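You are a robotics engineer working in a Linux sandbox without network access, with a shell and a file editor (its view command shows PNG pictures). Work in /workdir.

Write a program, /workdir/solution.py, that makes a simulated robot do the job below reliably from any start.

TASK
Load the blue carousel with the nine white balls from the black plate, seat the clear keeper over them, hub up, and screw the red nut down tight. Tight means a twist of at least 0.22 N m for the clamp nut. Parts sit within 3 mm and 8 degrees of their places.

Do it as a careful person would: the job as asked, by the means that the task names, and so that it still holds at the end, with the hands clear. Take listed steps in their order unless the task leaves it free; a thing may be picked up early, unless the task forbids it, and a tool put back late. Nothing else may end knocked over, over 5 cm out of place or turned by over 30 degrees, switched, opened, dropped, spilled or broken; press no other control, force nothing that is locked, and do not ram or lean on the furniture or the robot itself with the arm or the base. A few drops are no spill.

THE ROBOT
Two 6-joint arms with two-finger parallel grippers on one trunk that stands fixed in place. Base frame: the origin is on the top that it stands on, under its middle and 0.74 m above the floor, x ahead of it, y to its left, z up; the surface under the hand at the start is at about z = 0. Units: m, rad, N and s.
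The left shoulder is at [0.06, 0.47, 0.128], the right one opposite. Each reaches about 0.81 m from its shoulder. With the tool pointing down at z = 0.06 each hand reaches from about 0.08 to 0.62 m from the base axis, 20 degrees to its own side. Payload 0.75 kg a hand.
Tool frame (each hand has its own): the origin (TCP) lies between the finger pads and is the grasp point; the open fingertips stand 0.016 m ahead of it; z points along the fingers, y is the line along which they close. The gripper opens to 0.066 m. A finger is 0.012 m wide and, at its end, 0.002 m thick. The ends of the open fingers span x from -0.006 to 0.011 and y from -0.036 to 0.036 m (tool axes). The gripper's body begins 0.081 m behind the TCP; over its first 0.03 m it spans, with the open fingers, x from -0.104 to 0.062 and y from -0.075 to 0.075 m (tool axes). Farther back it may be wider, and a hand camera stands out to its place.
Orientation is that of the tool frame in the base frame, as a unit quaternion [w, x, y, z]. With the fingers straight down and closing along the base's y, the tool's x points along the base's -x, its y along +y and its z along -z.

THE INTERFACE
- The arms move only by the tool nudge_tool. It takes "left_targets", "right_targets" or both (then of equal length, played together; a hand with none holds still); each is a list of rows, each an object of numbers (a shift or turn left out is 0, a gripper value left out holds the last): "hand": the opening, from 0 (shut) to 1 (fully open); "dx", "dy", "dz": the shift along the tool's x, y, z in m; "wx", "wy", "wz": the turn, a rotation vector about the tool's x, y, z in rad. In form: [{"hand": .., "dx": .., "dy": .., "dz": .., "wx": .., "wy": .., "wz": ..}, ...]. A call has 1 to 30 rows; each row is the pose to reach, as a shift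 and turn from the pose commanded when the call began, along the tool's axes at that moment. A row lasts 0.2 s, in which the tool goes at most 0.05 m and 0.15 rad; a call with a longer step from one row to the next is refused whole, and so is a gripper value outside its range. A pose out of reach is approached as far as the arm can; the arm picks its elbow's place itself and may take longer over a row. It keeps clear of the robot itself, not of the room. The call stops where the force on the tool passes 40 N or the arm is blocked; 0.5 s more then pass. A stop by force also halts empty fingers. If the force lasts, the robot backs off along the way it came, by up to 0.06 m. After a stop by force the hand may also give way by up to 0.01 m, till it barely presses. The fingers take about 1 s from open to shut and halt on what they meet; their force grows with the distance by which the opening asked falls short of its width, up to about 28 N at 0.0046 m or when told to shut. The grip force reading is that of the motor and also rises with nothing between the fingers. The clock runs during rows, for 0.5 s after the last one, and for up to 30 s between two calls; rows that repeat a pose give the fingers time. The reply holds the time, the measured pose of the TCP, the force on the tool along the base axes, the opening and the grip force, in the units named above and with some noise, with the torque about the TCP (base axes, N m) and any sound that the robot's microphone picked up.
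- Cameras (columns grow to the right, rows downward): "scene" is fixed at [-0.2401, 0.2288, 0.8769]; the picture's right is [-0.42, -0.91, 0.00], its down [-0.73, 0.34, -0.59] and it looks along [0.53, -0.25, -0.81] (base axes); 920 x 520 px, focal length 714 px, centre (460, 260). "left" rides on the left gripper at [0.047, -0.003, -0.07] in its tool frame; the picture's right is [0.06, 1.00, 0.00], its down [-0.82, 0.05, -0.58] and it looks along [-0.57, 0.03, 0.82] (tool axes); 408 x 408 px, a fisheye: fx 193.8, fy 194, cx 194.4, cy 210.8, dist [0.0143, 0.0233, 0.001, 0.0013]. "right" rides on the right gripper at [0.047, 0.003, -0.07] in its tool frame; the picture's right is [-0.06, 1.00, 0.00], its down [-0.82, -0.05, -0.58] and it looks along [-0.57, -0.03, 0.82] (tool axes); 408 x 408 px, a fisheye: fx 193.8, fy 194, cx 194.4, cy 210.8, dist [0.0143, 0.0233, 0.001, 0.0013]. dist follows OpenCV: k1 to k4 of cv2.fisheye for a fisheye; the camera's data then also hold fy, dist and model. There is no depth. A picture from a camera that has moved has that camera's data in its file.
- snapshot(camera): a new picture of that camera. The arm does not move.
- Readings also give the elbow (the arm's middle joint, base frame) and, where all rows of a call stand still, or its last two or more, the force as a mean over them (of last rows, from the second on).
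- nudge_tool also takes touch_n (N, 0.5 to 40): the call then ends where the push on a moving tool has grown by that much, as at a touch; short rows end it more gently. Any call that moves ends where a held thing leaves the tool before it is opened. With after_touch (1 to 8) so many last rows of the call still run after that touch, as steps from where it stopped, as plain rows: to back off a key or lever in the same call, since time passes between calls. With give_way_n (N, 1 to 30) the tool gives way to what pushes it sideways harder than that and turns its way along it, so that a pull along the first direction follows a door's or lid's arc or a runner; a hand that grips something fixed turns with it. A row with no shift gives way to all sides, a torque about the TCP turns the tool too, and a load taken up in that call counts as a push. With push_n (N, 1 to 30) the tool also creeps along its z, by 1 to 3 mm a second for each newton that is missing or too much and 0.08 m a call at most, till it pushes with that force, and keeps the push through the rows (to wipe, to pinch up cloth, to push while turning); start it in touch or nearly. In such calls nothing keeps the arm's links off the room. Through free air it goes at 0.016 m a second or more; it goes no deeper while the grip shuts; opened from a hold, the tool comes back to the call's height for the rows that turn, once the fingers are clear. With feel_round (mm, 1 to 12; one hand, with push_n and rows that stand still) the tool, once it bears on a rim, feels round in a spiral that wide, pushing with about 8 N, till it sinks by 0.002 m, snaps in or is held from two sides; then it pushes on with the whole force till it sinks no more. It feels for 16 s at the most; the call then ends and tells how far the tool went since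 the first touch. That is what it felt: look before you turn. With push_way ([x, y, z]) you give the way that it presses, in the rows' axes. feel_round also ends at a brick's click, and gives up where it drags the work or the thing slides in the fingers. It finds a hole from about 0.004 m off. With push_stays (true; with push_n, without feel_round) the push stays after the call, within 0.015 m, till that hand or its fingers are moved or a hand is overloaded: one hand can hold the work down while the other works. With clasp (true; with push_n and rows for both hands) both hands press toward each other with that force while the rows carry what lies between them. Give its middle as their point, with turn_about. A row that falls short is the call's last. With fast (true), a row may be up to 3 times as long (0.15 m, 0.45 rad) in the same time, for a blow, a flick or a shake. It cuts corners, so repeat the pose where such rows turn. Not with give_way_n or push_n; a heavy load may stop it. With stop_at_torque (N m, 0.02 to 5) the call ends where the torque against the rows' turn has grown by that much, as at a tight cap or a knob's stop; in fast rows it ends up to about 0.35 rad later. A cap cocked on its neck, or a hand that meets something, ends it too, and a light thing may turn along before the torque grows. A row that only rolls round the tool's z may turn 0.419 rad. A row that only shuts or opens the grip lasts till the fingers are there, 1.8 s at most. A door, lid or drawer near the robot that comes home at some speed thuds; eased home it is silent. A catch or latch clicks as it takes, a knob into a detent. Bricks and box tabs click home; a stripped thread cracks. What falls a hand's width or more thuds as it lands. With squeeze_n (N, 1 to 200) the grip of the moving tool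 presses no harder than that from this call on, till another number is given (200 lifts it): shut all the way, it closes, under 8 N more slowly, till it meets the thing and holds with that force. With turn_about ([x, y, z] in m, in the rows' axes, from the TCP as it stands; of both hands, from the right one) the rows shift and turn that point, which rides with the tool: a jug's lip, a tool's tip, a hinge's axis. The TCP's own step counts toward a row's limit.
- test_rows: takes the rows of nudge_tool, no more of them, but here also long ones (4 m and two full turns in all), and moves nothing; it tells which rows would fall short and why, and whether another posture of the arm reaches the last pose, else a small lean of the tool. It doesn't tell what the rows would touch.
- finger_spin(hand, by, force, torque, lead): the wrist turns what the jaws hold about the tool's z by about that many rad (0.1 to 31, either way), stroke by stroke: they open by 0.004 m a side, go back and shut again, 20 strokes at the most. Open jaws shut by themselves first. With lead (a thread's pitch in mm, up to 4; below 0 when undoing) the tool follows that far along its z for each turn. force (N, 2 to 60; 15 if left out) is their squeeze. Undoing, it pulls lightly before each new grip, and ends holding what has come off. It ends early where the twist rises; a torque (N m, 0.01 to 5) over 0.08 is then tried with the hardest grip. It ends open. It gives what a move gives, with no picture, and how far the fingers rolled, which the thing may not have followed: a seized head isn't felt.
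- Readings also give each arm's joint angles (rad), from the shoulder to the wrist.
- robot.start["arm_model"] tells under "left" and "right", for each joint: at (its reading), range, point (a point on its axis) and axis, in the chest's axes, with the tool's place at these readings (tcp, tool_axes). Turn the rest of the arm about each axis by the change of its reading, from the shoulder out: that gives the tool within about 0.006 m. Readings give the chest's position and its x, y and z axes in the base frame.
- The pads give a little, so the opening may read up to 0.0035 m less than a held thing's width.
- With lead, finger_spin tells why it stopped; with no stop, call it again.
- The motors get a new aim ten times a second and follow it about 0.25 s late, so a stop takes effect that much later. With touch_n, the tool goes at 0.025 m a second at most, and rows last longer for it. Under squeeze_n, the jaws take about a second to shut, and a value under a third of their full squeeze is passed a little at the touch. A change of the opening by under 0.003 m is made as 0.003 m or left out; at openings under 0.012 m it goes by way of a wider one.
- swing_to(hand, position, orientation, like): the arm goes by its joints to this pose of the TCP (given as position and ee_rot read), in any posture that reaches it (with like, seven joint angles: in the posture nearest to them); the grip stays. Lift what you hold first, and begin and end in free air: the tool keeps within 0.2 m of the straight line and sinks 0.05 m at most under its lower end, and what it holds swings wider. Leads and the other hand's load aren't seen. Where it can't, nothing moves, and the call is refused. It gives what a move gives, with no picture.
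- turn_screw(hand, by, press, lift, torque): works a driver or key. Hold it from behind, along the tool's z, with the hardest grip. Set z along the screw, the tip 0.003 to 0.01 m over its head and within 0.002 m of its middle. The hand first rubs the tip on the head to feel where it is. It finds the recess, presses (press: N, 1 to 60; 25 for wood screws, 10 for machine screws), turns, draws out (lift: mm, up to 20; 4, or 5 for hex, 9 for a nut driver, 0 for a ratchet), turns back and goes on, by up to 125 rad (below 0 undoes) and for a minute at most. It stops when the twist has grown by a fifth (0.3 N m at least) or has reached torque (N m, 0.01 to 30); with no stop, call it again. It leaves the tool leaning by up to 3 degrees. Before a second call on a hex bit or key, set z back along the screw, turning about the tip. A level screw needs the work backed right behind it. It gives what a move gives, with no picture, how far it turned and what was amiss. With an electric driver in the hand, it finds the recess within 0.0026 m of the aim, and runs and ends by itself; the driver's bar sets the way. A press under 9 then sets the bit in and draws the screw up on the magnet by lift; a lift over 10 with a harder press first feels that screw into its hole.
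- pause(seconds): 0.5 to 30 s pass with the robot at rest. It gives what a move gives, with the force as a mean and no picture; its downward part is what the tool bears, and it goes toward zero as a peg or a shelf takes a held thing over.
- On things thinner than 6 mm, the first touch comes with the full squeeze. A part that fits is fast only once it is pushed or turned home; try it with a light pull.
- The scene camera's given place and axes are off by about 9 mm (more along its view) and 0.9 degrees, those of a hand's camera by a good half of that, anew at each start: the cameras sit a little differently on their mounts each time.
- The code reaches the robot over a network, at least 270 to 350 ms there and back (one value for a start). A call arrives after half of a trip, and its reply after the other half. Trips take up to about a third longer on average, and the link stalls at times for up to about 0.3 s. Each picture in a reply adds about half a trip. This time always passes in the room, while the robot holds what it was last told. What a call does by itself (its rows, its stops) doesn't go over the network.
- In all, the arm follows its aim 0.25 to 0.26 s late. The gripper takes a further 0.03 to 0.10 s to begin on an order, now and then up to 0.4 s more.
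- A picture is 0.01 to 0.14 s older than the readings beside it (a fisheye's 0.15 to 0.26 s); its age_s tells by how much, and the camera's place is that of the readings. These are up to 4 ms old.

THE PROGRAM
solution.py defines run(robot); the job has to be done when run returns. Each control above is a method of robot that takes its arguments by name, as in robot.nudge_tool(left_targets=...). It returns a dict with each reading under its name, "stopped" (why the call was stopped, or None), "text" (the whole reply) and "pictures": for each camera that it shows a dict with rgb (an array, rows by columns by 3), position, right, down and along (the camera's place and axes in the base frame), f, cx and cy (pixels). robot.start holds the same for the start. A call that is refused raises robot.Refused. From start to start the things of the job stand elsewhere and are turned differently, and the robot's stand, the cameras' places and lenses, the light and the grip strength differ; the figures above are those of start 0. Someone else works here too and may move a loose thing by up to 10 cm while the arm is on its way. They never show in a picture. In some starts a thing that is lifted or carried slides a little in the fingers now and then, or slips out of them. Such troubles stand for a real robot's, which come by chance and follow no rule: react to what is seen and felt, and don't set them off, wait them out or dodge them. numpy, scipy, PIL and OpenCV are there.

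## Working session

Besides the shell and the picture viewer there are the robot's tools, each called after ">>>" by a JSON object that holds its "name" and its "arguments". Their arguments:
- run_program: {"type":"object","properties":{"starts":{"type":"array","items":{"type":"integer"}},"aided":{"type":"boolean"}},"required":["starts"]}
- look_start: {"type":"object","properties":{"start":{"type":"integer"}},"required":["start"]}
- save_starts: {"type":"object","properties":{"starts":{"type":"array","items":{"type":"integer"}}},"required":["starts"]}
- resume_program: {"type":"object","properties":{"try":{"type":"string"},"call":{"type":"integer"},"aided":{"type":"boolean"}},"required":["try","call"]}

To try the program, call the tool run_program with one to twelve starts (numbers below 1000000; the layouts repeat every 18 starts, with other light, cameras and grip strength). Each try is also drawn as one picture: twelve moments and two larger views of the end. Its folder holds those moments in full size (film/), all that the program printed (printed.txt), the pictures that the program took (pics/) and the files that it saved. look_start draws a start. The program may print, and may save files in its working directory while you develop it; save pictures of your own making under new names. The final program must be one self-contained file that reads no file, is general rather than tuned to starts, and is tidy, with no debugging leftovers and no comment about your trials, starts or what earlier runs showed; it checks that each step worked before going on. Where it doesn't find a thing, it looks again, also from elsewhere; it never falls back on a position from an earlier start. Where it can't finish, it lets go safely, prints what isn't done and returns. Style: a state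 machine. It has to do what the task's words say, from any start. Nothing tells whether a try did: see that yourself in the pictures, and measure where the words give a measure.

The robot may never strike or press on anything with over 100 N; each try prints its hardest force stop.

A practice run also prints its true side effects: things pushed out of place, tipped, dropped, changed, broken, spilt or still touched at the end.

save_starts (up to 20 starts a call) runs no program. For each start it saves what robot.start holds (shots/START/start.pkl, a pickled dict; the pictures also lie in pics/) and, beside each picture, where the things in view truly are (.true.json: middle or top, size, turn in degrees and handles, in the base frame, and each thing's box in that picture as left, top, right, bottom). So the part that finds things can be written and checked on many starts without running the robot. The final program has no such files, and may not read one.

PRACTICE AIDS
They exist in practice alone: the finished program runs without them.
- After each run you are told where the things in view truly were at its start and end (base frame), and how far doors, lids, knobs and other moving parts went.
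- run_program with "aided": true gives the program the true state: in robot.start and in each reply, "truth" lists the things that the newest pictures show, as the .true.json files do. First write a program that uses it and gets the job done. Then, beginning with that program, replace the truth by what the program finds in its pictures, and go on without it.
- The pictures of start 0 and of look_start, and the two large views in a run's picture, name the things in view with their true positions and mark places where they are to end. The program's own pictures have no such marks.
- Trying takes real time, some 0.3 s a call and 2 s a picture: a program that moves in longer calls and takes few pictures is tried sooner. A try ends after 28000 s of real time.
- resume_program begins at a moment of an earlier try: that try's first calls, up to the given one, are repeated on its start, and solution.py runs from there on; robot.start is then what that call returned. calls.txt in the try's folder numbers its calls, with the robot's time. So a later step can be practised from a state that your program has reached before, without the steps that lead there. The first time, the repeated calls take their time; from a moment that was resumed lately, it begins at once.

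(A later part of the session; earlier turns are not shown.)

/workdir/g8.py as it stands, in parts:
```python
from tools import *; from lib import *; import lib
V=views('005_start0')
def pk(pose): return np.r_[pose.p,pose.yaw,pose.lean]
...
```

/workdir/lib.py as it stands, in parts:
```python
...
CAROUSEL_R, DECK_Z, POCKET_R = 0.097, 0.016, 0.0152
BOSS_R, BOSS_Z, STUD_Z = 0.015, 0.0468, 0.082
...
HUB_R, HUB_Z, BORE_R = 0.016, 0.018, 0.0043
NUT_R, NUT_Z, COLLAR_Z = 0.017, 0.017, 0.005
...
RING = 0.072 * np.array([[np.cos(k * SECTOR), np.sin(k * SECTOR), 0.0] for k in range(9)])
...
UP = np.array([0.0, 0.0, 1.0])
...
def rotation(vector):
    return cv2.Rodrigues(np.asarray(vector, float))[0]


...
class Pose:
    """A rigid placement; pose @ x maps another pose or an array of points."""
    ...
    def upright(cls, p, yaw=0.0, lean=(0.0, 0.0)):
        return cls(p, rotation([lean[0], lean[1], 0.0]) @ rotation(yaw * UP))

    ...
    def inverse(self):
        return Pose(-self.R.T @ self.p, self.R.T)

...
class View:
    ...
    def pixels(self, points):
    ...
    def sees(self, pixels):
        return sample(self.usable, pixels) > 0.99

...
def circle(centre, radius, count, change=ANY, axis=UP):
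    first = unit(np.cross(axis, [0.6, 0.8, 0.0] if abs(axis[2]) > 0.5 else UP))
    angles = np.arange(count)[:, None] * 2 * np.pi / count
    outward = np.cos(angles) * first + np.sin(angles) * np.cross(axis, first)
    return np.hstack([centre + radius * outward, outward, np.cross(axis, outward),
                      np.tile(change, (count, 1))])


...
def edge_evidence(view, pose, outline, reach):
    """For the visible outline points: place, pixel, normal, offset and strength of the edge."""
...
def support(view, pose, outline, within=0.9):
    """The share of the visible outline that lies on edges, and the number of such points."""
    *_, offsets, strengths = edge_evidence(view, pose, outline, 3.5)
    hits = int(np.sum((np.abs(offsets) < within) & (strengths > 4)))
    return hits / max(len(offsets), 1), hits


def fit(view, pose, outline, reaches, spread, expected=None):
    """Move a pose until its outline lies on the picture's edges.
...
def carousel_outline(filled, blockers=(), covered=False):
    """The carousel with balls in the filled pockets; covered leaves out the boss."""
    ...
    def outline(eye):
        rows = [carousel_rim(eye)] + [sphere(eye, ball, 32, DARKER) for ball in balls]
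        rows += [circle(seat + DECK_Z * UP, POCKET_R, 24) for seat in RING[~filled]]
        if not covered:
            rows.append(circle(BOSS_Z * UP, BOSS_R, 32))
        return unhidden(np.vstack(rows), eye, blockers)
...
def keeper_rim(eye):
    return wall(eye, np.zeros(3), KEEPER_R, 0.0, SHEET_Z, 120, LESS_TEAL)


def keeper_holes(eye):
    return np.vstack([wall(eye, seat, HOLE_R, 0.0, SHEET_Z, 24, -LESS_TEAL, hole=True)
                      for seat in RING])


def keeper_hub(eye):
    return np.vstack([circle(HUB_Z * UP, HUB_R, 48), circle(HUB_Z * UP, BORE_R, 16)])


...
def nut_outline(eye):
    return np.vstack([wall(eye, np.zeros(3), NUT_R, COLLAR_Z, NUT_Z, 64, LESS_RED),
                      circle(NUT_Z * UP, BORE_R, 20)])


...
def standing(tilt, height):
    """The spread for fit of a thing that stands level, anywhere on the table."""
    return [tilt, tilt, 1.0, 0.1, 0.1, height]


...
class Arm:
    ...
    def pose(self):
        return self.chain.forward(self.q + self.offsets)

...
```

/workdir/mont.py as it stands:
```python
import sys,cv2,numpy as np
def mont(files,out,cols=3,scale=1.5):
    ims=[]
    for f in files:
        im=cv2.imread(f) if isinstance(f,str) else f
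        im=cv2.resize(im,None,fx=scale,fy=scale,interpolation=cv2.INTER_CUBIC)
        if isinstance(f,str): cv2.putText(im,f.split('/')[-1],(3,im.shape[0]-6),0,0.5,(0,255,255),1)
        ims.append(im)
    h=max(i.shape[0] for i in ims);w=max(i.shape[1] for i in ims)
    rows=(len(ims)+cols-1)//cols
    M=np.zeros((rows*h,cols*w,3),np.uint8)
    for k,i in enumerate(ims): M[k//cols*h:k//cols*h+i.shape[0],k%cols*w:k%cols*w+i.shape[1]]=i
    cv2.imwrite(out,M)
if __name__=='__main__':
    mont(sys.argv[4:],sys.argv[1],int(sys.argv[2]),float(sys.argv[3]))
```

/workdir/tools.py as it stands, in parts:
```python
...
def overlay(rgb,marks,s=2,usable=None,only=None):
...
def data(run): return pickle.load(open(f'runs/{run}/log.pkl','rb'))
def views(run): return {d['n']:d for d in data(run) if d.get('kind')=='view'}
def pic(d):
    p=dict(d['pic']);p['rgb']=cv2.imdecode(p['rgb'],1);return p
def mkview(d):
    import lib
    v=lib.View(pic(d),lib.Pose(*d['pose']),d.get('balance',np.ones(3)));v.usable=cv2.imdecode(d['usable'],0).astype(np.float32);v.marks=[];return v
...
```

>>> {"name": "run_program", "arguments": {"starts": [0], "aided": true}}

```text
start 0: the program ran to its end; ended at 444 s after 200 calls; force stops 0; side effects: none; picture: runs/006_start0/film.png
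truly, at the start (base frame, m): scan carousel middle [0.238, -0.023, 0.041], turned -86.0 degrees; sample ball middle [0.246, 0.286, 0.031], turned -96.0 degrees; sample ball middle [0.238, 0.217, 0.031], turned -96.0 degrees; sample ball middle [0.23, 0.147, 0.031], turned -96.0 degrees; sample ball middle [0.315, 0.279, 0.031], turned -96.0 degrees; sample ball middle [0.308, 0.209, 0.031], turned -96.0 degrees; sample ball middle [0.3, 0.14, 0.031], turned -96.0 degrees; sample ball middle [0.385, 0.271, 0.031], turned -96.0 degrees; sample ball middle [0.377, 0.202, 0.031], turned -96.0 degrees; sample ball middle [0.37, 0.132, 0.031], turned -96.0 degrees; ball keeper middle [0.28, -0.289, 0.009], turned -52.0 degrees; clamp nut middle [0.395, -0.126, 0.009], turned -157.0 degrees; pocket plate middle [0.308, 0.209, 0.008], turned -96.0 degrees
truly, at the end (base frame, m): scan carousel middle [0.236, -0.03, 0.041], turned -89.0 degrees; sample ball middle [0.246, 0.286, 0.031], turned -96.0 degrees; sample ball middle [0.238, 0.217, 0.031], turned -96.0 degrees; sample ball middle [0.23, 0.147, 0.031], turned -96.0 degrees; sample ball middle [0.315, 0.279, 0.031], turned -96.0 degrees; sample ball middle [0.308, 0.209, 0.031], turned -96.0 degrees; sample ball middle [0.3, 0.14, 0.031], turned -96.0 degrees; sample ball middle [0.385, 0.271, 0.031], turned -96.0 degrees; sample ball middle [0.377, 0.202, 0.031], turned -96.0 degrees; sample ball middle [0.37, 0.132, 0.031], turned -96.0 degrees; ball keeper middle [0.236, -0.03, 0.056], turned -9.0 degrees; clamp nut middle [0.236, -0.03, 0.073], turned -159.0 degrees; pocket plate middle [0.308, 0.209, 0.008], turned -96.0 degrees
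```

```bash
cd /workdir && sed -n '/nut at/,$p' runs/006_start0/log.txt | grep -v "view\|swing" | cut -c1-520 | tail -n 110
```

```text
  #138 t=328.3 r nudge_tool {'right_targets': 15, 'stop_at_torque': 0.12} at [ 0.2348 -0.0271  0.0854 -1.294   0.0014 -0.0022] w 0.0325 F [1.4 4.4 0.7] Tz -0.0300  
     text: right joints allow a turn about the tool's z of: [0.524, -5.585]
turned 2.9942
  #139 t=330.2 r nudge_tool {'right_targets': 4} at [ 0.2345 -0.027   0.0854 -1.3013  0.0012 -0.0024] w 0.0455 F [3.4 9.9 1.1] Tz -0.0100  
  #141 t=336.6 r nudge_tool {'right_targets': 22} at [ 0.2338 -0.0279  0.0857  0.6414 -0.0032 -0.0012] w 0.0455 F [-1.4 -3.4 -3.6] Tz 0.0300  
  #142 t=341.1 r nudge_tool {'right_targets': 18} at [ 0.2338 -0.0275  0.0867  1.7011  0.0005  0.0009] w 0.0455 F [-1.1 -3.8 -1.3] Tz -0.0500  
   off [-0.5561 -0.1407  0.4105  1.1068  0.498   0.9251]
nut [ 0.2342 -0.0278  0.0652] (0.8795180722891566, 73)
  #144 t=343.5 r nudge_tool {'right_targets': 5} at [ 0.2341 -0.0271  0.0855  1.701  -0.0009 -0.0006] w 0.0455 F [2.8 6.1 1. ] Tz -0.0300  
   off [-0.0382  0.6947  0.2339  0.9802 -0.9299 -0.6003]
  #145 t=345.5 r nudge_tool {'right_targets': 4} at [ 0.2351 -0.027   0.0853  1.698   0.0019 -0.0034] w 0.0329 F [2.3 4.5 0.6] Tz -0.0300  
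[{'name': 'scan carousel', 'centre': [0.236, -0.028, 0.041], 'size': [0.193, 0.194, 0.082], 'yaw': -87.0, 'tilt': 0, 'foot_top_z': [0.0, 0.082]}, {'name': 'ball keeper', 'centre': [0.236, -0.028, 0.056], 'size': [0.185, 0.186, 0.018], 'yaw': -7.0, 'tilt': 0, 'foot_top_z': [0.047, 0.065]}, {'name': 'clamp nut', 'centre': [0.236, -0.028, 0.075], 'size': [0.034, 0.034, 0.017], 'yaw': -50.0, 'tilt': 0, 'foot_top_z': [0.066, 0.083]}]
  #146 t=350.6 r nudge_tool {'right_targets': 15, 'stop_at_torque': 0.12} at [ 0.2355 -0.0283  0.0848 -1.2912 -0.0043  0.0002] w 0.0329 F [2.3 4.4 1.9] Tz 0.0500  
     text: right joints allow a turn about the tool's z of: [0.524, -5.585]
turned 2.9861
  #147 t=352.5 r nudge_tool {'right_targets': 4} at [ 0.2349 -0.0281  0.0851 -1.2985 -0.0044 -0.0029] w 0.0458 F [-0.9 -2.6  0. ] Tz 0.0000  
  #149 t=358.9 r nudge_tool {'right_targets': 22} at [ 0.2347 -0.0281  0.0849  0.6412 -0.0007 -0.0026] w 0.0458 F [ 3.6  9.8 -2.5] Tz 0.0400  
  #150 t=363.4 r nudge_tool {'right_targets': 18} at [ 0.2342 -0.027   0.0854  1.6952  0.0061 -0.002 ] w 0.0458 F [2.5 6.6 0.7] Tz -0.0500  
   off [-0.0184  0.7158  0.1671 -4.7999  6.0658 -1.9585]
nut [ 0.2343 -0.0278  0.0649] (0.8333333333333334, 70)
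  #152 t=365.8 r nudge_tool {'right_targets': 5} at [ 0.2339 -0.028   0.085   1.7053  0.0006  0.0009] w 0.0458 F [-0.7 -0.9 -0.3] Tz -0.0800  
   off [-0.3488 -0.1822  0.082   5.271   0.6195  0.9498]
  #153 t=367.9 r nudge_tool {'right_targets': 4} at [ 0.2349 -0.0276  0.085   1.7037  0.0035 -0.0018] w 0.0322 F [-0.3  0.2  0.9] Tz -0.0600  
[{'name': 'scan carousel', 'centre': [0.236, -0.028, 0.041], 'size': [0.193, 0.194, 0.082], 'yaw': -87.0, 'tilt': 0, 'foot_top_z': [0.0, 0.082]}, {'name': 'ball keeper', 'centre': [0.236, -0.028, 0.056], 'size': [0.185, 0.186, 0.018], 'yaw': -7.0, 'tilt': 0, 'foot_top_z': [0.047, 0.065]}, {'name': 'clamp nut', 'centre': [0.236, -0.028, 0.074], 'size': [0.034, 0.034, 0.017], 'yaw': 139.0, 'tilt': 0, 'foot_top_z': [0.066, 0.083]}]
  #154 t=373.4 r nudge_tool {'right_targets': 15, 'stop_at_torque': 0.12} at [ 0.2349 -0.0274  0.0845 -1.287   0.0031 -0.0034] w 0.0322 F [ 0.4  4.8 -0.5] Tz 0.0600  
     text: right joints allow a turn about the tool's z of: [0.524, -5.585]
turned 2.9917
  #155 t=375.3 r nudge_tool {'right_targets': 4} at [ 0.2346 -0.028   0.0847 -1.2986 -0.0016 -0.0026] w 0.0462 F [-1.2 -2.  -1.2] Tz 0.0000  
  #157 t=381.7 r nudge_tool {'right_targets': 22} at [ 0.2347 -0.0279  0.0848  0.6393 -0.0008 -0.0026] w 0.0462 F [-1.2 -4.2 -0.7] Tz 0.0500  
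  #158 t=386.2 r nudge_tool {'right_targets': 18} at [ 0.234  -0.0282  0.0853  1.6982 -0.001   0.0023] w 0.0462 F [1.7 6.8 0.8] Tz -0.0500  
   off [-0.2703 -0.3834  0.4077 -1.7812 -0.9645  2.269 ]
nut [ 0.2343 -0.0278  0.0643] (0.8928571428571429, 75)
  #160 t=388.6 r nudge_tool {'right_targets': 5} at [ 0.2337 -0.0289  0.0853  1.6982 -0.0038  0.0022] w 0.0462 F [ 0.2 -0.4 -0.2] Tz 0.0000  
   off [-0.648  -1.0944  0.9776 -1.8076 -3.8284  2.155 ]
  #161 t=390.5 r nudge_tool {'right_targets': 5} at [ 0.234  -0.0274  0.0848  1.6981  0.0019 -0.0006] w 0.0462 F [ 4.1 11.5  2.1] Tz -0.0200  
   off [-0.2819  0.3898  0.4079 -1.9478  1.8501 -0.59  ]
  #162 t=392.5 r nudge_tool {'right_targets': 4} at [ 0.2354 -0.0285  0.0843  1.6951  0.0005 -0.002 ] w 0.0318 F [ 4.  11.1  4.4] Tz -0.0200  
[{'name': 'scan carousel', 'centre': [0.236, -0.028, 0.041], 'size': [0.193, 0.194, 0.082], 'yaw': -87.0, 'tilt': 0, 'foot_top_z': [0.0, 0.082]}, {'name': 'ball keeper', 'centre': [0.236, -0.028, 0.056], 'size': [0.185, 0.186, 0.018], 'yaw': -7.0, 'tilt': 0, 'foot_top_z': [0.047, 0.065]}, {'name': 'clamp nut', 'centre': [0.236, -0.028, 0.074], 'size': [0.034, 0.034, 0.017], 'yaw': -33.0, 'tilt': 0, 'foot_top_z': [0.065, 0.082]}]
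  #163 t=395.8 r nudge_tool {'right_targets': 15, 'stop_at_torque': 0.12} at [ 0.2347 -0.028   0.0843 -0.2891  0.0005 -0.0026] w 0.0318 F [-2.3 -6.1 -0.5] Tz -0.2800 STOP stopped in row 11 (right hand): the torque grew by the amount asked; the commanded pose is now the measured one 
     text: right joints allow a turn about the tool's z of: [1.571, -4.538] | stopped in row 11 (right hand): the torque grew by the amount asked; the commanded pose is now the measured one
turned 1.9856
nut [ 0.2362 -0.0284  0.0633] (0.9230769230769231, 60)
  #165 t=397.8 r nudge_tool {'right_targets': 3} at [ 0.2347 -0.0279  0.0843 -0.2831  0.0007 -0.0025] w 0.0318 F [-2.8 -6.9  0.8] Tz -0.0500  
q6 1.5209 T [ 0.43 -0.07 -0.05]
  #166 t=399.3 r nudge_tool {'right_targets': 3} at [ 0.2348 -0.028   0.0843 -0.2832 -0.0017 -0.0042] w 0.0318 F [2.9 4.7 3.6] Tz 0.1100  
q6 1.5226 T [-0.34  0.29  0.11]
  #167 t=400.7 r nudge_tool {'right_targets': 3} at [ 0.2348 -0.028   0.0843 -0.2892  0.0001 -0.0047] w 0.0318 F [3.1 5.6 3.9] Tz 0.2600  
q6 1.5284 T [-0.44  0.08  0.26]
  #168 t=402.3 r nudge_tool {'right_targets': 3} at [ 0.2348 -0.028   0.0843 -0.2954 -0.0001 -0.0048] w 0.0318 F [-0.7 -4.2 -0.2] Tz 0.4100  
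q6 1.5348 T [ 0.11 -0.09  0.41]
nut [ 0.2363 -0.0284  0.0635] (0.8769230769230769, 57)
[('scan carousel', -87.0, [0.236, -0.028, 0.041]), ('ball keeper', -7.0, [0.236, -0.028, 0.056]), ('clamp nut', -149.0, [0.236, -0.028, 0.073])]
  #170 t=404.3 r nudge_tool {'right_targets': 3} at [ 0.2348 -0.028   0.0843 -0.3096 -0.0004 -0.0051] w 0.0318 F [2.8 5.2 3.4] Tz 0.3900  
q6 1.5493 T [-0.35  0.12  0.39]
  #171 t=405.8 r nudge_tool {'right_targets': 3} at [ 0.2347 -0.028   0.0843 -0.3277  0.001  -0.0058] w 0.0318 F [1.1 3.3 1. ] Tz 0.3800  
q6 1.5677 T [-0.28  0.12  0.38]
  #172 t=407.4 r nudge_tool {'right_targets': 3} at [ 0.2346 -0.028   0.0843 -0.3482  0.0005 -0.0063] w 0.0318 F [2.6 4.4 1.6] Tz 0.4200  
q6 1.5887 T [-0.17  0.02  0.42]
  #173 t=408.9 r nudge_tool {'right_targets': 3} at [ 0.2345 -0.0279  0.0843 -0.3686 -0.     -0.0067] w 0.0318 F [1.6 3.9 0. ] Tz 0.4700  
q6 1.6098 T [-0.26  0.13  0.47]
nut [ 0.2362 -0.0285  0.0637] (0.9384615384615385, 61)
[('scan carousel', -87.0, [0.236, -0.028, 0.041]), ('ball keeper', -7.0, [0.236, -0.028, 0.056]), ('clamp nut', -151.0, [0.236, -0.028, 0.073])]
  #175 t=410.9 r nudge_tool {'right_targets': 3} at [ 0.2343 -0.0282  0.0843 -0.3968 -0.0003 -0.0052] w 0.0322 F [-2.7 -9.7  0.1] Tz 0.4100  
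q6 1.6372 T [ 0.41 -0.24  0.41]
  #176 t=412.5 r nudge_tool {'right_targets': 3} at [ 0.2343 -0.0283  0.0843 -0.4093 -0.0025 -0.005 ] w 0.0322 F [2.9 3.9 0.9] Tz 0.4600  
q6 1.6502 T [-0.16  0.04  0.46]
  #177 t=413.9 r nudge_tool {'right_targets': 3} at [ 0.234  -0.0281  0.0841 -0.4234 -0.0004 -0.0038] w 0.0322 F [1.9 4.6 2.6] Tz 0.4700  
q6 1.6636 T [-0.29  0.14  0.47]
  #178 t=415.4 r nudge_tool {'right_targets': 3} at [ 0.2339 -0.028   0.0841 -0.4439 -0.0016 -0.0061] w 0.0322 F [2.1 5.1 3.2] Tz 0.5000  
q6 1.6862 T [-0.32  0.18  0.5 ]
nut [ 0.2364 -0.0292  0.0634] (0.8787878787878788, 58)
[('scan carousel', -88.0, [0.236, -0.029, 0.041]), ('ball keeper', -8.0, [0.236, -0.028, 0.056]), ('clamp nut', -154.0, [0.236, -0.029, 0.073])]
  #180 t=417.4 r nudge_tool {'right_targets': 3} at [ 0.2337 -0.0279  0.0841 -0.4731 -0.0004 -0.0073] w 0.0322 F [1.5 3.9 3.3] Tz 0.4200  
q6 1.7164 T [-0.12  0.03  0.42]
  #181 t=418.8 r nudge_tool {'right_targets': 3} at [ 0.2336 -0.0278  0.0841 -0.4851 -0.0001 -0.0055] w 0.0322 F [2.5 4.7 2.8] Tz 0.4200  
q6 1.7274 T [-0.12 -0.02  0.42]
  #182 t=420.3 r nudge_tool {'right_targets': 3} at [ 0.2337 -0.028   0.0844 -0.5098  0.0018 -0.0046] w 0.0322 F [2.4 4.6 2.7] Tz 0.4300  
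q6 1.7506 T [-0.36  0.11  0.43]
  #183 t=421.7 r nudge_tool {'right_targets': 3} at [ 0.2336 -0.0279  0.0844 -0.5288  0.0013 -0.005 ] w 0.0325 F [-3.  -8.  -0.7] Tz 0.4900  
q6 1.7703 T [ 0.24 -0.14  0.49]
nut [ 0.2364 -0.0291  0.0635] (0.9104477611940298, 61)
[('scan carousel', -88.0, [0.236, -0.029, 0.041]), ('ball keeper', -8.0, [0.236, -0.028, 0.056]), ('clamp nut', -156.0, [0.236, -0.029, 0.073])]
  #185 t=423.8 r nudge_tool {'right_targets': 3} at [ 0.2334 -0.0278  0.0844 -0.5472  0.0008 -0.0054] w 0.0325 F [3.2 6.3 4.2] Tz 0.3900  
q6 1.7895 T [-0.36  0.08  0.39]
  #186 t=425.3 r nudge_tool {'right_targets': 3} at [ 0.2332 -0.028   0.0844 -0.5762 -0.0012 -0.0033] w 0.0325 F [-3.1 -8.3  0.4] Tz 0.3800  
q6 1.8180 T [ 0.38 -0.15  0.38]
  #187 t=426.7 r nudge_tool {'right_targets': 3} at [ 0.2328 -0.0276  0.084  -0.5934  0.0003 -0.0044] w 0.0325 F [1.9 4.9 1.8] Tz 0.4200  
q6 1.8365 T [-0.19 -0.04  0.42]
  #188 t=428.2 r nudge_tool {'right_targets': 3} at [ 0.2326 -0.0275  0.0841 -0.6117  0.0005 -0.0028] w 0.0325 F [2.4 4.9 1.3] Tz 0.4100  
q6 1.8542 T [-0.32  0.04  0.41]
nut [ 0.2363 -0.0299  0.0634] (0.9253731343283582, 62)
[('scan carousel', -89.0, [0.236, -0.029, 0.041]), ('ball keeper', -8.0, [0.236, -0.029, 0.056]), ('clamp nut', -158.0, [0.236, -0.029, 0.073])]
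  #190 t=430.3 r nudge_tool {'right_targets': 3} at [ 0.2324 -0.0274  0.084  -0.6333  0.0018 -0.004 ] w 0.0325 F [2.2 5.4 1.4] Tz 0.3600  
q6 1.8766 T [-0.42  0.06  0.36]
  #191 t=431.9 r nudge_tool {'right_targets': 3} at [ 0.2323 -0.0272  0.084  -0.6648  0.0018 -0.0027] w 0.0325 F [-2.1 -6.8 -0.3] Tz 0.3200  
q6 1.9077 T [ 0.11 -0.18  0.32]
  #192 t=433.3 r nudge_tool {'right_targets': 3} at [ 0.2321 -0.027   0.0841 -0.6965  0.001  -0.0034] w 0.0322 F [-3.1 -7.2 -0.6] Tz 0.1700  
q6 1.9405 T [0.37 0.05 0.17]
  #193 t=434.8 r nudge_tool {'right_targets': 3} at [ 0.2321 -0.027   0.0841 -0.7162  0.0005 -0.0038] w 0.0322 F [-2.2 -7.  -0.1] Tz 0.1800  
q6 1.9606 T [0.36 0.07 0.18]
nut [ 0.2365 -0.0308  0.0635] (0.8507462686567164, 57)
[('scan carousel', -89.0, [0.236, -0.03, 0.041]), ('ball keeper', -9.0, [0.236, -0.03, 0.056]), ('clamp nut', -159.0, [0.236, -0.03, 0.073])]
  #195 t=436.9 r nudge_tool {'right_targets': 3} at [ 0.2319 -0.0266  0.0841 -0.7433  0.0024 -0.0032] w 0.0318 F [1.6 7.6 3. ] Tz 0.1200  
q6 1.9875 T [-0.36 -0.11  0.12]
  #196 t=438.8 r nudge_tool {'right_targets': 4} at [ 0.2329 -0.028   0.0844 -0.7565 -0.0032 -0.0009] w 0.0500 F [-2.1 -4.4 -2.3] Tz 0.0000  
  #198 t=442.2 r nudge_tool {'right_targets': 7} at [ 0.2322 -0.0285  0.1447 -0.755  -0.0136  0.0006] w 0.0500 F [-1.2 -2.7 -5.5] Tz 0.0100  
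   off [ -0.7043  -0.5116  -5.2946   1.5687 -10.3612   1.5634]
  #200 t=444.2 r pause {'seconds': 0.5} at [ 0.2326 -0.0282  0.1452 -0.755  -0.0117 -0.0001] w 0.0500 F [-0.3  0.  -4.8] Tz -0.0400  
     text: 
[{'name': 'scan carousel', 'centre': [0.236, -0.03, 0.041], 'size': [0.193, 0.194, 0.082], 'yaw': -89.0, 'tilt': 0, 'foot_top_z': [0.0, 0.082]}, {'name': 'sample ball', 'centre': [0.246, 0.286, 0.031], 'size': [0.043, 0.043, 0.043], 'yaw': -96.0, 'tilt': 0, 'foot_top_z': [0.009, 0.052]}, {'name': 'sample ball', 'centre': [0.238, 0.217, 0.031], 'size': [0.043, 0.043, 0.043], 'yaw': -96.0, 'tilt': 0, 'foot_top_z': [0.009, 0.052]}, {'name': 'sample ball', 'centre': [0.23, 0.147, 0.031], 'size': [0.043, 0.043, 0.043], 
```

```bash
cd /workdir && cat > g9.py <<'EOF'
from tools import *; from lib import *; import lib
V=views('005_start0');W=views('006_start0')
def pk(pose): return np.r_[pose.p*1000,pose.yaw,pose.lean]
def radial(v,pose,outline,reach=3):
    pts,px,nr,off,st=edge_evidence(v,pose,outline,reach)
    rows=outline(pose.inverse()@v.pose.p);rows=rows[v.sees(v.pixels(pose@rows[:,:3]))]
    sc=np.sum((v.pixels(pts+1e-4*rows[:,3:6]@pose.R.T)-px)*nr,1)/0.1
    ok=st>5;eye=pose.inverse()@v.pose.p;facing=np.sum(rows[:,3:6]*(eye-rows[:,:3]),1)>0
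    f=lambda m:f'{np.median((off/sc)[ok&m]):.2f}({(ok&m).sum()})' if (ok&m).any() else '-'
    return f(facing)+' '+f(~facing)
k0=Pose.upright([0.2766,-0.2895,0.003],-0.243)
for n in (6,7,8,9,10):
    d=V[n];v=mkview(d);k=k0 if n<10 else Pose(*d['tool'])@held
    k=fit(v,k,keeper_outline,(6,4,3,2),standing(0.05,0.01));held=Pose(*d['tool']).inverse()@k
    print(n,pk(k),'rim',radial(v,k,keeper_rim),'holes',radial(v,k,keeper_holes,4),'hub',radial(v,k,lambda e:circle(HUB_Z*UP,HUB_R,48)),'bore',radial(v,k,lambda e:circle(HUB_Z*UP,BORE_R,24),4))
for n in (16,17,18,19,20,21,22,23):
    d=V[n];v=mkview(d);k=Pose([0.3945,-0.1285,0.001]) if n<20 else Pose(Pose(*d['tool'])@np.array([-0.001,0,0.021]))
    k=fit(v,k,nut_outline,(6,4,3,2),standing(0.005,0.01))
    print(n,pk(k),'wall',radial(v,k,lambda e:nut_outline(e)[:64]),'top',radial(v,k,lambda e:circle(NUT_Z*UP,NUT_R,48)),'bore',radial(v,k,lambda e:circle(NUT_Z*UP,BORE_R,24),4))
car=Pose.upright([0.236,-0.0226,0],-0.138)
for n in (1,2,3,4,5,11,12,13,14,15,21,22,23):
    d=V[n];v=mkview(d);o=carousel_outline(np.zeros(9,bool),covered=n>5)
    c=fit(v,car,o,(12,8,6,4,3,2,1.5),standing(0.05,0.01))
    c2=fit(v,c,carousel_rim,(3,2,1.5),standing(0.003,0.01))
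    s=''
    if n<6 or n in(14,15):
        st=fit(v,c@Pose([0,0,STUD_Z]),lambda e:circle(np.zeros(3),0.003,16),(3,2,1.5),[1e-4]*3+[0.003,0.003,1e-5]);s=((c.inverse()@st).p*1000,radial(v,st,lambda e:circle(np.zeros(3),0.003,16)))
    print(n,pk(c),(c2.p-c.p)*1000,'rim',radial(v,c,carousel_rim),'pock',radial(v,c,lambda e:np.vstack([circle(s+DECK_Z*UP,POCKET_R,24) for s in RING])),s)
EOF
python3 g9.py; python3 - <<'EOF'
import sys;sys.path.insert(0,'/workdir')
import os;os.chdir('/workdir')
from tools import *
V=views('005_start0')
im=[overlay(pic(V[n])['rgb'][a:a+130,b:b+130],[],7) for n,a,b in ((5,100,130),(15,100,130),(10,130,130),(10,0,150))]
mont(im,'pics/a.png',2,0.8)
EOF
```

```text
6 [ 275.9113 -289.0694    3.3331   -0.2442    0.0062   -0.0115] rim -0.03(9) 0.04(83) holes -0.73(89) -0.24(102) hub -0.09(21) -0.26(26) bore 0.10(11) -0.18(12)
7 [ 276.6357 -289.4278    2.7223   -0.2411    0.0069   -0.0124] rim - -0.13(91) holes -0.33(71) 0.14(93) hub 0.02(19) -0.21(28) bore 0.08(11) 0.05(12)
8 [ 277.2298 -289.9384    2.3354   -0.2432    0.0087   -0.0129] rim - -0.10(73) holes -0.20(57) 0.55(79) hub -0.04(18) -0.33(27) bore 0.35(9) 0.02(13)
9 [ 277.2223 -289.5762    2.3943   -0.2432    0.0078   -0.0135] rim - -0.11(71) holes -0.19(55) 0.41(82) hub -0.01(13) -0.18(15) bore 0.48(10) -0.04(13)
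10 [ 276.6518 -288.7997  110.8965   -0.242     0.0123   -0.0152] rim - -0.17(62) holes -0.16(67) 0.45(86) hub -0.01(12) -0.23(15) bore 0.54(11) -0.04(13)
16 [ 394.0775 -127.4845    0.3105   -0.0011    0.0002   -0.0002] wall -0.00(26) 0.02(37) top 1.64(11) 0.01(27) bore 0.20(10) -0.06(13)
17 [ 394.1394 -128.4082    1.4476   -0.001     0.       -0.0002] wall -0.07(25) 0.01(39) top 0.42(9) 0.00(28) bore 0.23(11) 0.02(13)
18 [ 394.5364 -128.7292    1.4648   -0.0044    0.0001   -0.0005] wall -0.08(22) 0.04(34) top 0.48(11) 0.04(25) bore 0.37(10) -0.13(12)
19 [ 394.6437 -128.6359    1.447    -0.0004    0.0002   -0.0002] wall -0.03(20) 0.05(23) top 0.47(10) 0.04(18) bore 0.34(11) -0.11(13)
20 [ 394.3046 -127.7835  112.591    -0.0032   -0.       -0.0006] wall -0.03(20) 0.05(23) top -0.55(10) 0.08(18) bore 0.19(11) -0.02(12)
21 [236.0165 -20.6361 107.4552  -0.0037  -0.0004   0.0006] wall 0.00(19) -0.08(24) top -0.88(13) -0.06(18) bore -0.01(9) 0.32(12)
22 [236.7988 -22.6477  88.1783  -0.0005   0.0002   0.    ] wall -0.02(18) 0.01(24) top -0.70(10) 0.01(16) bore 0.32(9) 0.09(11)
23 [237.4773 -22.3352  76.2274  -0.0007   0.0001   0.0001] wall -0.04(18) 0.01(25) top -0.75(11) 0.02(19) bore 0.14(10) 0.07(11)
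1 [246.3937  -5.614    0.3753  -0.1465   0.0338  -0.0558] [ 0.1786  0.2872 -0.112 ] rim -0.28(36) 0.02(65) pock -0.11(95) -0.16(105) (array([-0.0026, -0.3433, 82.0144]), '0.88(6) 0.55(8)')
2 [231.9864 -27.5845   2.2738  -0.1825  -0.0051   0.0025] [-0.0839  0.1034 -0.1209] rim -0.35(18) -0.06(78) pock -0.04(84) -0.03(107) (array([-0.3401,  0.4412, 82.0019]), '0.05(8) 0.02(8)')
3 [234.803  -21.7285  -2.8025  -0.1567   0.0082   0.0072] [ 0.258   0.0582 -0.1117] rim -0.47(25) -0.03(76) pock -0.16(94) -0.10(106) (array([ 0.3866, -0.0431, 82.0036]), '1.73(8) 0.11(8)')
4 [238.7282 -25.8554  -1.0156  -0.1471  -0.0018  -0.0017] [ 1.1231  1.6743 -0.654 ] rim -1.34(28) 0.03(66) pock -0.41(83) -0.63(105) (array([-0.1983,  0.4721, 82.0011]), '0.72(6) -0.16(7)')
5 [236.6054 -22.5747   0.1726  -0.1402   0.0012  -0.001 ] [-0.1171  0.1291 -0.1891] rim - -0.07(99) pock -0.14(81) -0.01(110) (array([-0.1736, -0.1574, 82.0004]), '0.18(6) 0.05(8)')
11 [235.8728 -22.8321  -0.5246  -0.1367  -0.0038  -0.0029] [ 0.0387  0.0022 -0.0771] rim - 0.02(87) pock 0.20(25) 0.09(68) 
12 [236.2513 -22.7875  -0.4367  -0.138   -0.0016  -0.0016] [ 0.0585  0.0448 -0.0362] rim - -0.04(88) pock 0.31(25) 0.12(68) 
13 [236.2991 -23.0395  -0.6127  -0.1384   0.      -0.0039] [-0.0156  0.0067 -0.1633] rim - -0.07(85) pock 0.56(21) 0.13(72) 
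14 [236.5864 -23.102   -0.5928  -0.1381   0.0005  -0.0039] [ 0.0235 -0.0084 -0.1258] rim - -0.05(79) pock 0.29(14) 0.13(71) (array([ 0.4463,  0.428 , 81.9979]), '-0.07(8) -0.06(7)')
15 [235.8626 -22.9793  -0.7169  -0.1386  -0.0011  -0.0042] [-0.0005  0.0029 -0.116 ] rim - -0.03(95) pock -0.03(15) 0.03(83) (array([ 0.1291,  0.0042, 81.9995]), '0.14(7) 0.28(7)')
21 [235.9055 -22.5935  -0.7638  -0.1372  -0.0034  -0.0048] [-0.0911 -0.0187 -0.0742] rim - -0.00(77) pock -0.07(18) 0.04(76) 
22 [236.562  -22.78    -0.6026  -0.1388  -0.001   -0.0045] [-0.004   0.0146 -0.0597] rim - -0.04(92) pock 0.22(20) 0.03(73) 
23 [236.3961 -22.8926  -0.3445  -0.1382  -0.001   -0.0033] [ 0.0331  0.0392 -0.1316] rim - -0.02(84) pock 0.31(14) 0.09(77) 
```

View /workdir/pics/a.png

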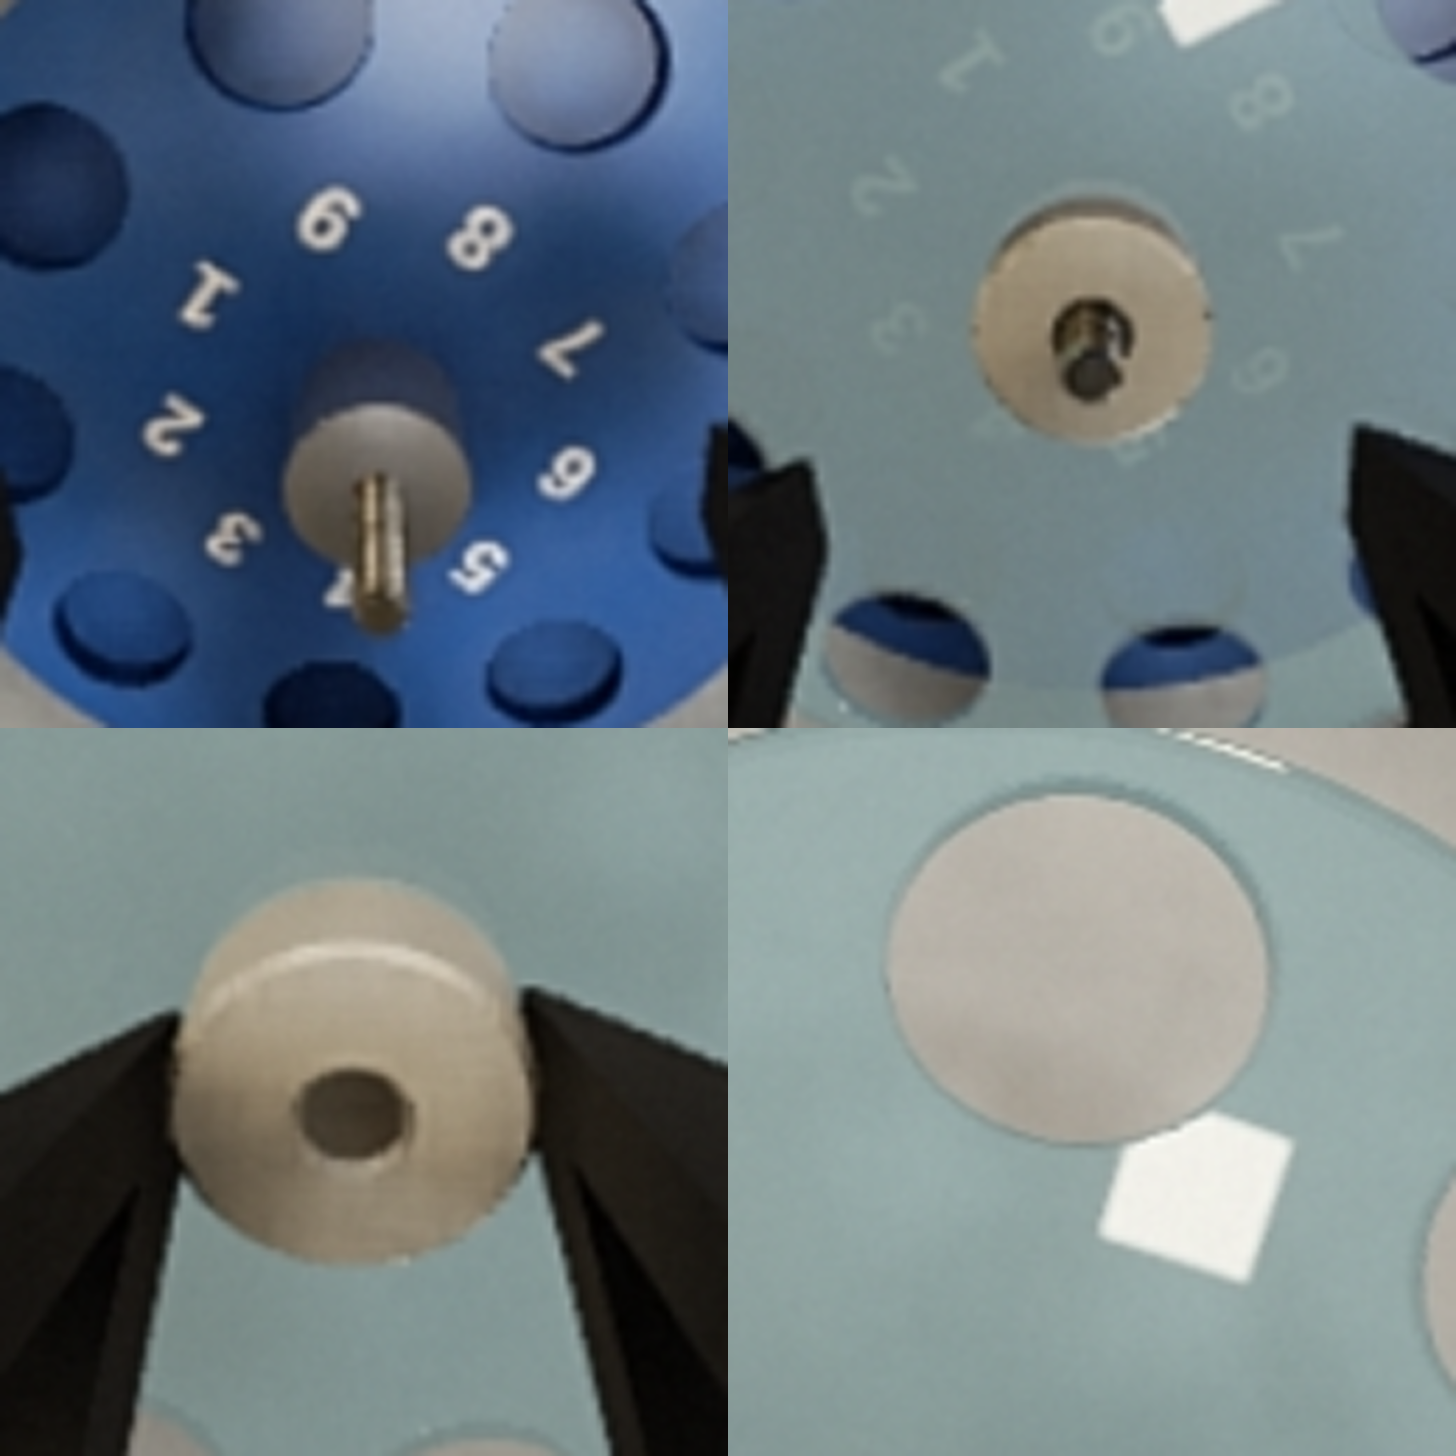

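```bash
cd /workdir && cat > g10.py <<'EOF'
from tools import *; from lib import *; import lib
V=views('005_start0')
def pk(pose): return np.r_[pose.p*1000,pose.yaw,pose.lean]
vs=[mkview(V[n]) for n in (6,7,8,10)]
k0=Pose.upright([0.2766,-0.2895,0.003],-0.243)
poses=[k0,k0,k0,Pose.upright([0.2766,-0.2888,0.111],-0.243)]
names=['SHEET_Z','HOLE_R','HUB_R','BORE_R','HUB_Z'];x=np.array([getattr(lib,n) for n in names])
def setx(x):
    for n,a in zip(names,x): setattr(lib,n,a)
for it in range(4):
    setx(x);obs=[]
    for i,v in enumerate(vs):
        poses[i]=fit(v,poses[i],keeper_outline,(6,4,3,2) if it==0 else (3,2),standing(0.05,0.01))
        eye=poses[i].inverse()@v.pose.p
        def allrows(eye): return np.vstack([keeper_rim(eye),keeper_holes(eye),keeper_hub(eye)])
        rows=allrows(eye);ok=v.sees(v.pixels(poses[i]@rows[:,:3]))
        pts,px,nr,off,st=edge_evidence(v,poses[i],allrows,2.5);obs.append((eye,ok,px+off[:,None]*nr,nr,st>6))
    def res(y):
        setx(y[:5]/1000);out=[]
        for i,(v,(eye,ok,px,nr,w)) in enumerate(zip(vs,obs)):
            d=y[5+6*i:11+6*i]/1000;P=Pose(poses[i].p+d[:3],rotation(d[3:]*10)@poses[i].R)
            out.append(np.sum((v.pixels(P@allrows(eye)[ok,:3])-px)*nr,1)[w])
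        return np.r_[np.concatenate(out),(y[4]-18)*5]
    r=least_squares(res,np.r_[x*1000,np.zeros(24)],loss='cauchy',f_scale=0.3);x=r.x[:5]/1000
    print(x*1000,np.median(np.abs(r.fun)))
setx(x)
for v,p in zip(vs,poses): print(pk(fit(v,p,keeper_outline,(3,2,1.5),standing(0.05,0.01))),support(v,p,keeper_outline))
EOF
python3 g10.py; grep -n "lag" -c runs/006_start0/log.txt; cat > g11.py <<'EOF'
from tools import *
D=[d for d in data('006_start0') if d.get('kind')=='lag'][:26]
np.set_printoptions(precision=1)
for d in D:
    print('drv',d['drive'],'tot',(d['path'][-1]-d['path'][0])*1000,'seen',(d['q']-d['aim'])/d['load']*1000,'miss',(d['q']-d['path'][-1])*1000)
print(d['lags']*1000)
EOF
python3 g11.py
```

```text
[ 2.4185 14.7265 15.9473  4.425  16.0684] 0.1806713026303315
[ 2.4311 14.7381 15.9532  4.4439 15.9843] 0.16703951789577032
[ 2.4358 14.7378 15.9538  4.4598 15.9847] 0.16156964504182963
[ 2.4187 14.7323 15.9486  4.4582 15.981 ] 0.1637780593342612
[ 275.9354 -289.0985    4.9469   -0.238     0.0065   -0.0045] (0.8904109589041096, 325)
[ 276.7117 -289.4136    4.0189   -0.24      0.0062   -0.0088] (0.9315476190476191, 313)
[ 277.3099 -289.8797    3.7521   -0.2406    0.0058   -0.0092] (0.8762541806020067, 262)
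[ 276.7525 -288.8175  112.229    -0.2416    0.0098   -0.0124] (0.8943661971830986, 254)
0
drv [ 1.  -1.   1.   0.8 -1.  -1. ] tot [ 217.  -577.5 1007.8    2.1 -447.6 -930.3] seen [-1.6 34.2 -3.6 -1.5 -0.7  4.4] miss [  0.9   4.3 -11.8  -0.1   0.3   0.4]
drv [-1.  1. -1.  1. -1. -1.] tot [-112.6  245.9 -129.2  164.4 -130.1 -733.4] seen [ 2.6  1.7 20.3 -4.4 -0.2  5.1] miss [ 0.1  0.6 -1.7 -2.4  0.7  0.9]
drv [ 1.  1. -1. -1.  1.  1.] tot [ 367.9   65.8 -105.5 -422.1  -34.3 2325.7] seen [-2.3  4.9 18.5  5.1 -3.8 -6.3] miss [-0.2  3.4 -2.7 -0.9  3.2 -2.3]
drv [ 1. -1.  1.  1. -1. -1.] tot [  55.8 -570.3  786.1  122.7 -460.4 -819.3] seen [-5.1 27.9  3.4 -2.6 -2.3  6.3] miss [-2.9 -2.4 -0.6  0.6 -1.8  1.6]
drv [-1.  1. -1.  1.  1. -1.] tot [-245.9  556.7 -724.   114.6  459.  -303.4] seen [ 4.1  1.7 21.7 -2.9 -1.3  8.5] miss [ 1.5 -1.3  1.9  0.   4.1  3.1]
drv [-1.  -1.   1.   0.3  1.  -1. ] tot [-450.1 -707.6  835.5    0.3 -131.2   -0.3] seen [ 2.1 27.9 -1.4  0.8 -0.7  1.5] miss [-1.2 -1.1 -5.   0.5  2.7 -5.5]
drv [-1.  1. -1.  1. -1. -1.] tot [ -78.1  254.3  -15.8    2.3 -231.9  -74.9] seen [ 3.4 -1.6 22.8 -3.4 -4.8  3.3] miss [ 0.7 -2.6  1.8 -0.5 -3.4 -0.9]
drv [-1.  1.  1.  1. -1. -1.] tot [  -8.   109.5   57.2    2.1 -162.3   -8.6] seen [ 3.7  5.4 -1.5 -4.8  2.1  5.4] miss [ 0.6  3.3 -2.1 -1.7  5.2  1.6]
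drv [ 0.  -1.  -1.   0.4  1.  -0.3] tot [   0.  -203.5 -200.5    0.5  404.    -1. ] seen [ 1.3 24.4 25.8 -3.9 -8.8  0.2] miss [ 1.4 -3.   3.9 -2.8 -6.8 -1.1]
drv [ 1.   1.  -1.  -0.2  1.  -1. ] tot [ 500.7  661.6 -879.5   -1.6  237.5 -296.7] seen [-1.1 10.2 14.  -0.3  0.7  4.9] miss [  2.5   7.4 -10.   -2.    6.1   0.4]
drv [-1.  1.  1.  1. -1. -1.] tot [ -4.2   7.1  52.4   3.1 -62.   -4.6] seen [ 1.9  8.2 -2.  -2.4  3.6  7. ] miss [-1.5  1.7 -1.9  1.6  4.1  2.2]
drv [ 1.  -1.   1.  -1.  -1.  -0.7] tot [ 1.5 -1.7  1.9 -1.6 -4.1 -2.2] seen [-4.6 27.3 -2.1  8.5  7.2 -1.5] miss [-2.2  0.8 -1.   3.   5.6 -6. ]
drv [ 1. -1.  1. -1. -1.  1.] tot [ 2.2 -0.8  1.  -3.  -5.6  6. ] seen [-4.3 26.5  3.3  6.   0.6 -8.7] miss [-0.9 -0.5  5.  -1.  -3.7 -3.5]
drv [ 1.   1.  -1.   0.8  1.   1. ] tot [ 0.9  0.5 -5.   1.   3.7  3.5] seen [-1.8  6.4 21.2 -0.1 -7.2 -1. ] miss [ 2.2 -1.   1.4  2.3 -4.8  5.9]
drv [-1.   1.   1.   0.9 -1.  -1. ] tot [ -4.7  15.   28.8   1.1 -39.3 -14.3] seen [ 3.2  5.1  4.9 -2.5  0.4  3.8] miss [ 0.6 -1.8  4.   0.1 -2.1 -2. ]
drv [-1.   1.   1.   1.  -1.  -0.5] tot [ -3.2  30.7  42.6   2.4 -71.5  -1.6] seen [ 2.7  5.2  2.2 -3.8  2.9  1.3] miss [-0.2 -0.8 -0.6 -0.6  1.5 -1.5]
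drv [ 0.  -1.  -1.   0.2  1.  -0.5] tot [   0.   -47.6 -127.1    0.3  174.7   -1.5] seen [ 1.4 31.7 18.7 -2.4 -9.9  0.8] miss [ 1.4  5.1 -1.8 -2.7 -5.1 -1.9]
drv [-1.  1. -1.  1. -1.  1.] tot [-413.3 -106.3  195.9   12.1 -106.   195.2] seen [ 0.2  3.8 22.5  0.1  2.1 -6.8] miss [-2.6 -1.8  2.9  3.6 -0.1 -2.8]
drv [ 1.  1. -1. -1. -1.  1.] tot [  11.6  136.4  -13.5   -1.2 -124.2   10.5] seen [-5.3  7.4 14.5  4.7  2.2 -3. ] miss [-2.5  2.7 -6.4 -1.8  0.   2.4]
drv [-0.3  1.   1.   1.  -1.  -1. ] tot [  -0.1   47.    59.7    2.7 -102.6   -4.7] seen [-1.2  0.7  9.  -4.4 -5.1  4.1] miss [-0.9 -5.3  6.1 -2.7 -7.2 -0.8]
drv [ 1.   1.  -1.   1.   1.   0.3] tot [ 0.9  5.3 -6.1  2.7  7.2  0.8] seen [-1.7  4.3 18.8 -3.3 -5.  -1.8] miss [ 2.3  1.   0.9 -0.2  2.3 -0.8]
drv [-1.  -1.  -1.   0.2 -1.   0.3] tot [-2.3 -1.  -0.9  0.2 -2.3  0.8] seen [ 3.6 29.4 15.7 -1.4 -1.2 -1.2] miss [ 2.1  0.2 -2.4 -2.1  0.3 -0.2]
drv [ 0.  -1.  -1.   0.3  1.  -0.4] tot [   0.  -115.1 -200.6    0.4  315.7   -1.3] seen [ 1.  29.2 17.2  0.5 -3.2  1. ] miss [ 1.2 -0.1  0.3  0.3  3.  -1. ]
drv [ 1.  1. -1.  1.  1. -1.] tot [ 387.8   19.8  -20.7   15.3    5.4 -114.2] seen [-1.4  6.7 14.1 -3.3 -3.6  4.8] miss [ 1.5  2.9 -3.  -0.2  1.1  0.3]
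drv [-1. -0.  1.  1. -1. -1.] tot [-14.1  -1.1  75.9  26.6 -92.9 -19.4] seen [ 2.2 19.7  1.8 -3.2  3.2  4.7] miss [-0.4  2.3 -4.   0.1  4.5  0.1]
drv [-1.  1.  1.  1. -1. -1.] tot [ -3.4  17.1  40.4   5.3 -57.8  -7.5] seen [ 1.9  3.6 -4.9 -3.4 10.1 -1. ] miss [-0.5 -1.7 -8.7 -0.2  9.2 -5.6]
[[ 2.4 29.3 15.6  6.5  0.9  4.6]
 [-2.1  5.3  3.8 -3.2 -4.1 -4.2]]
```

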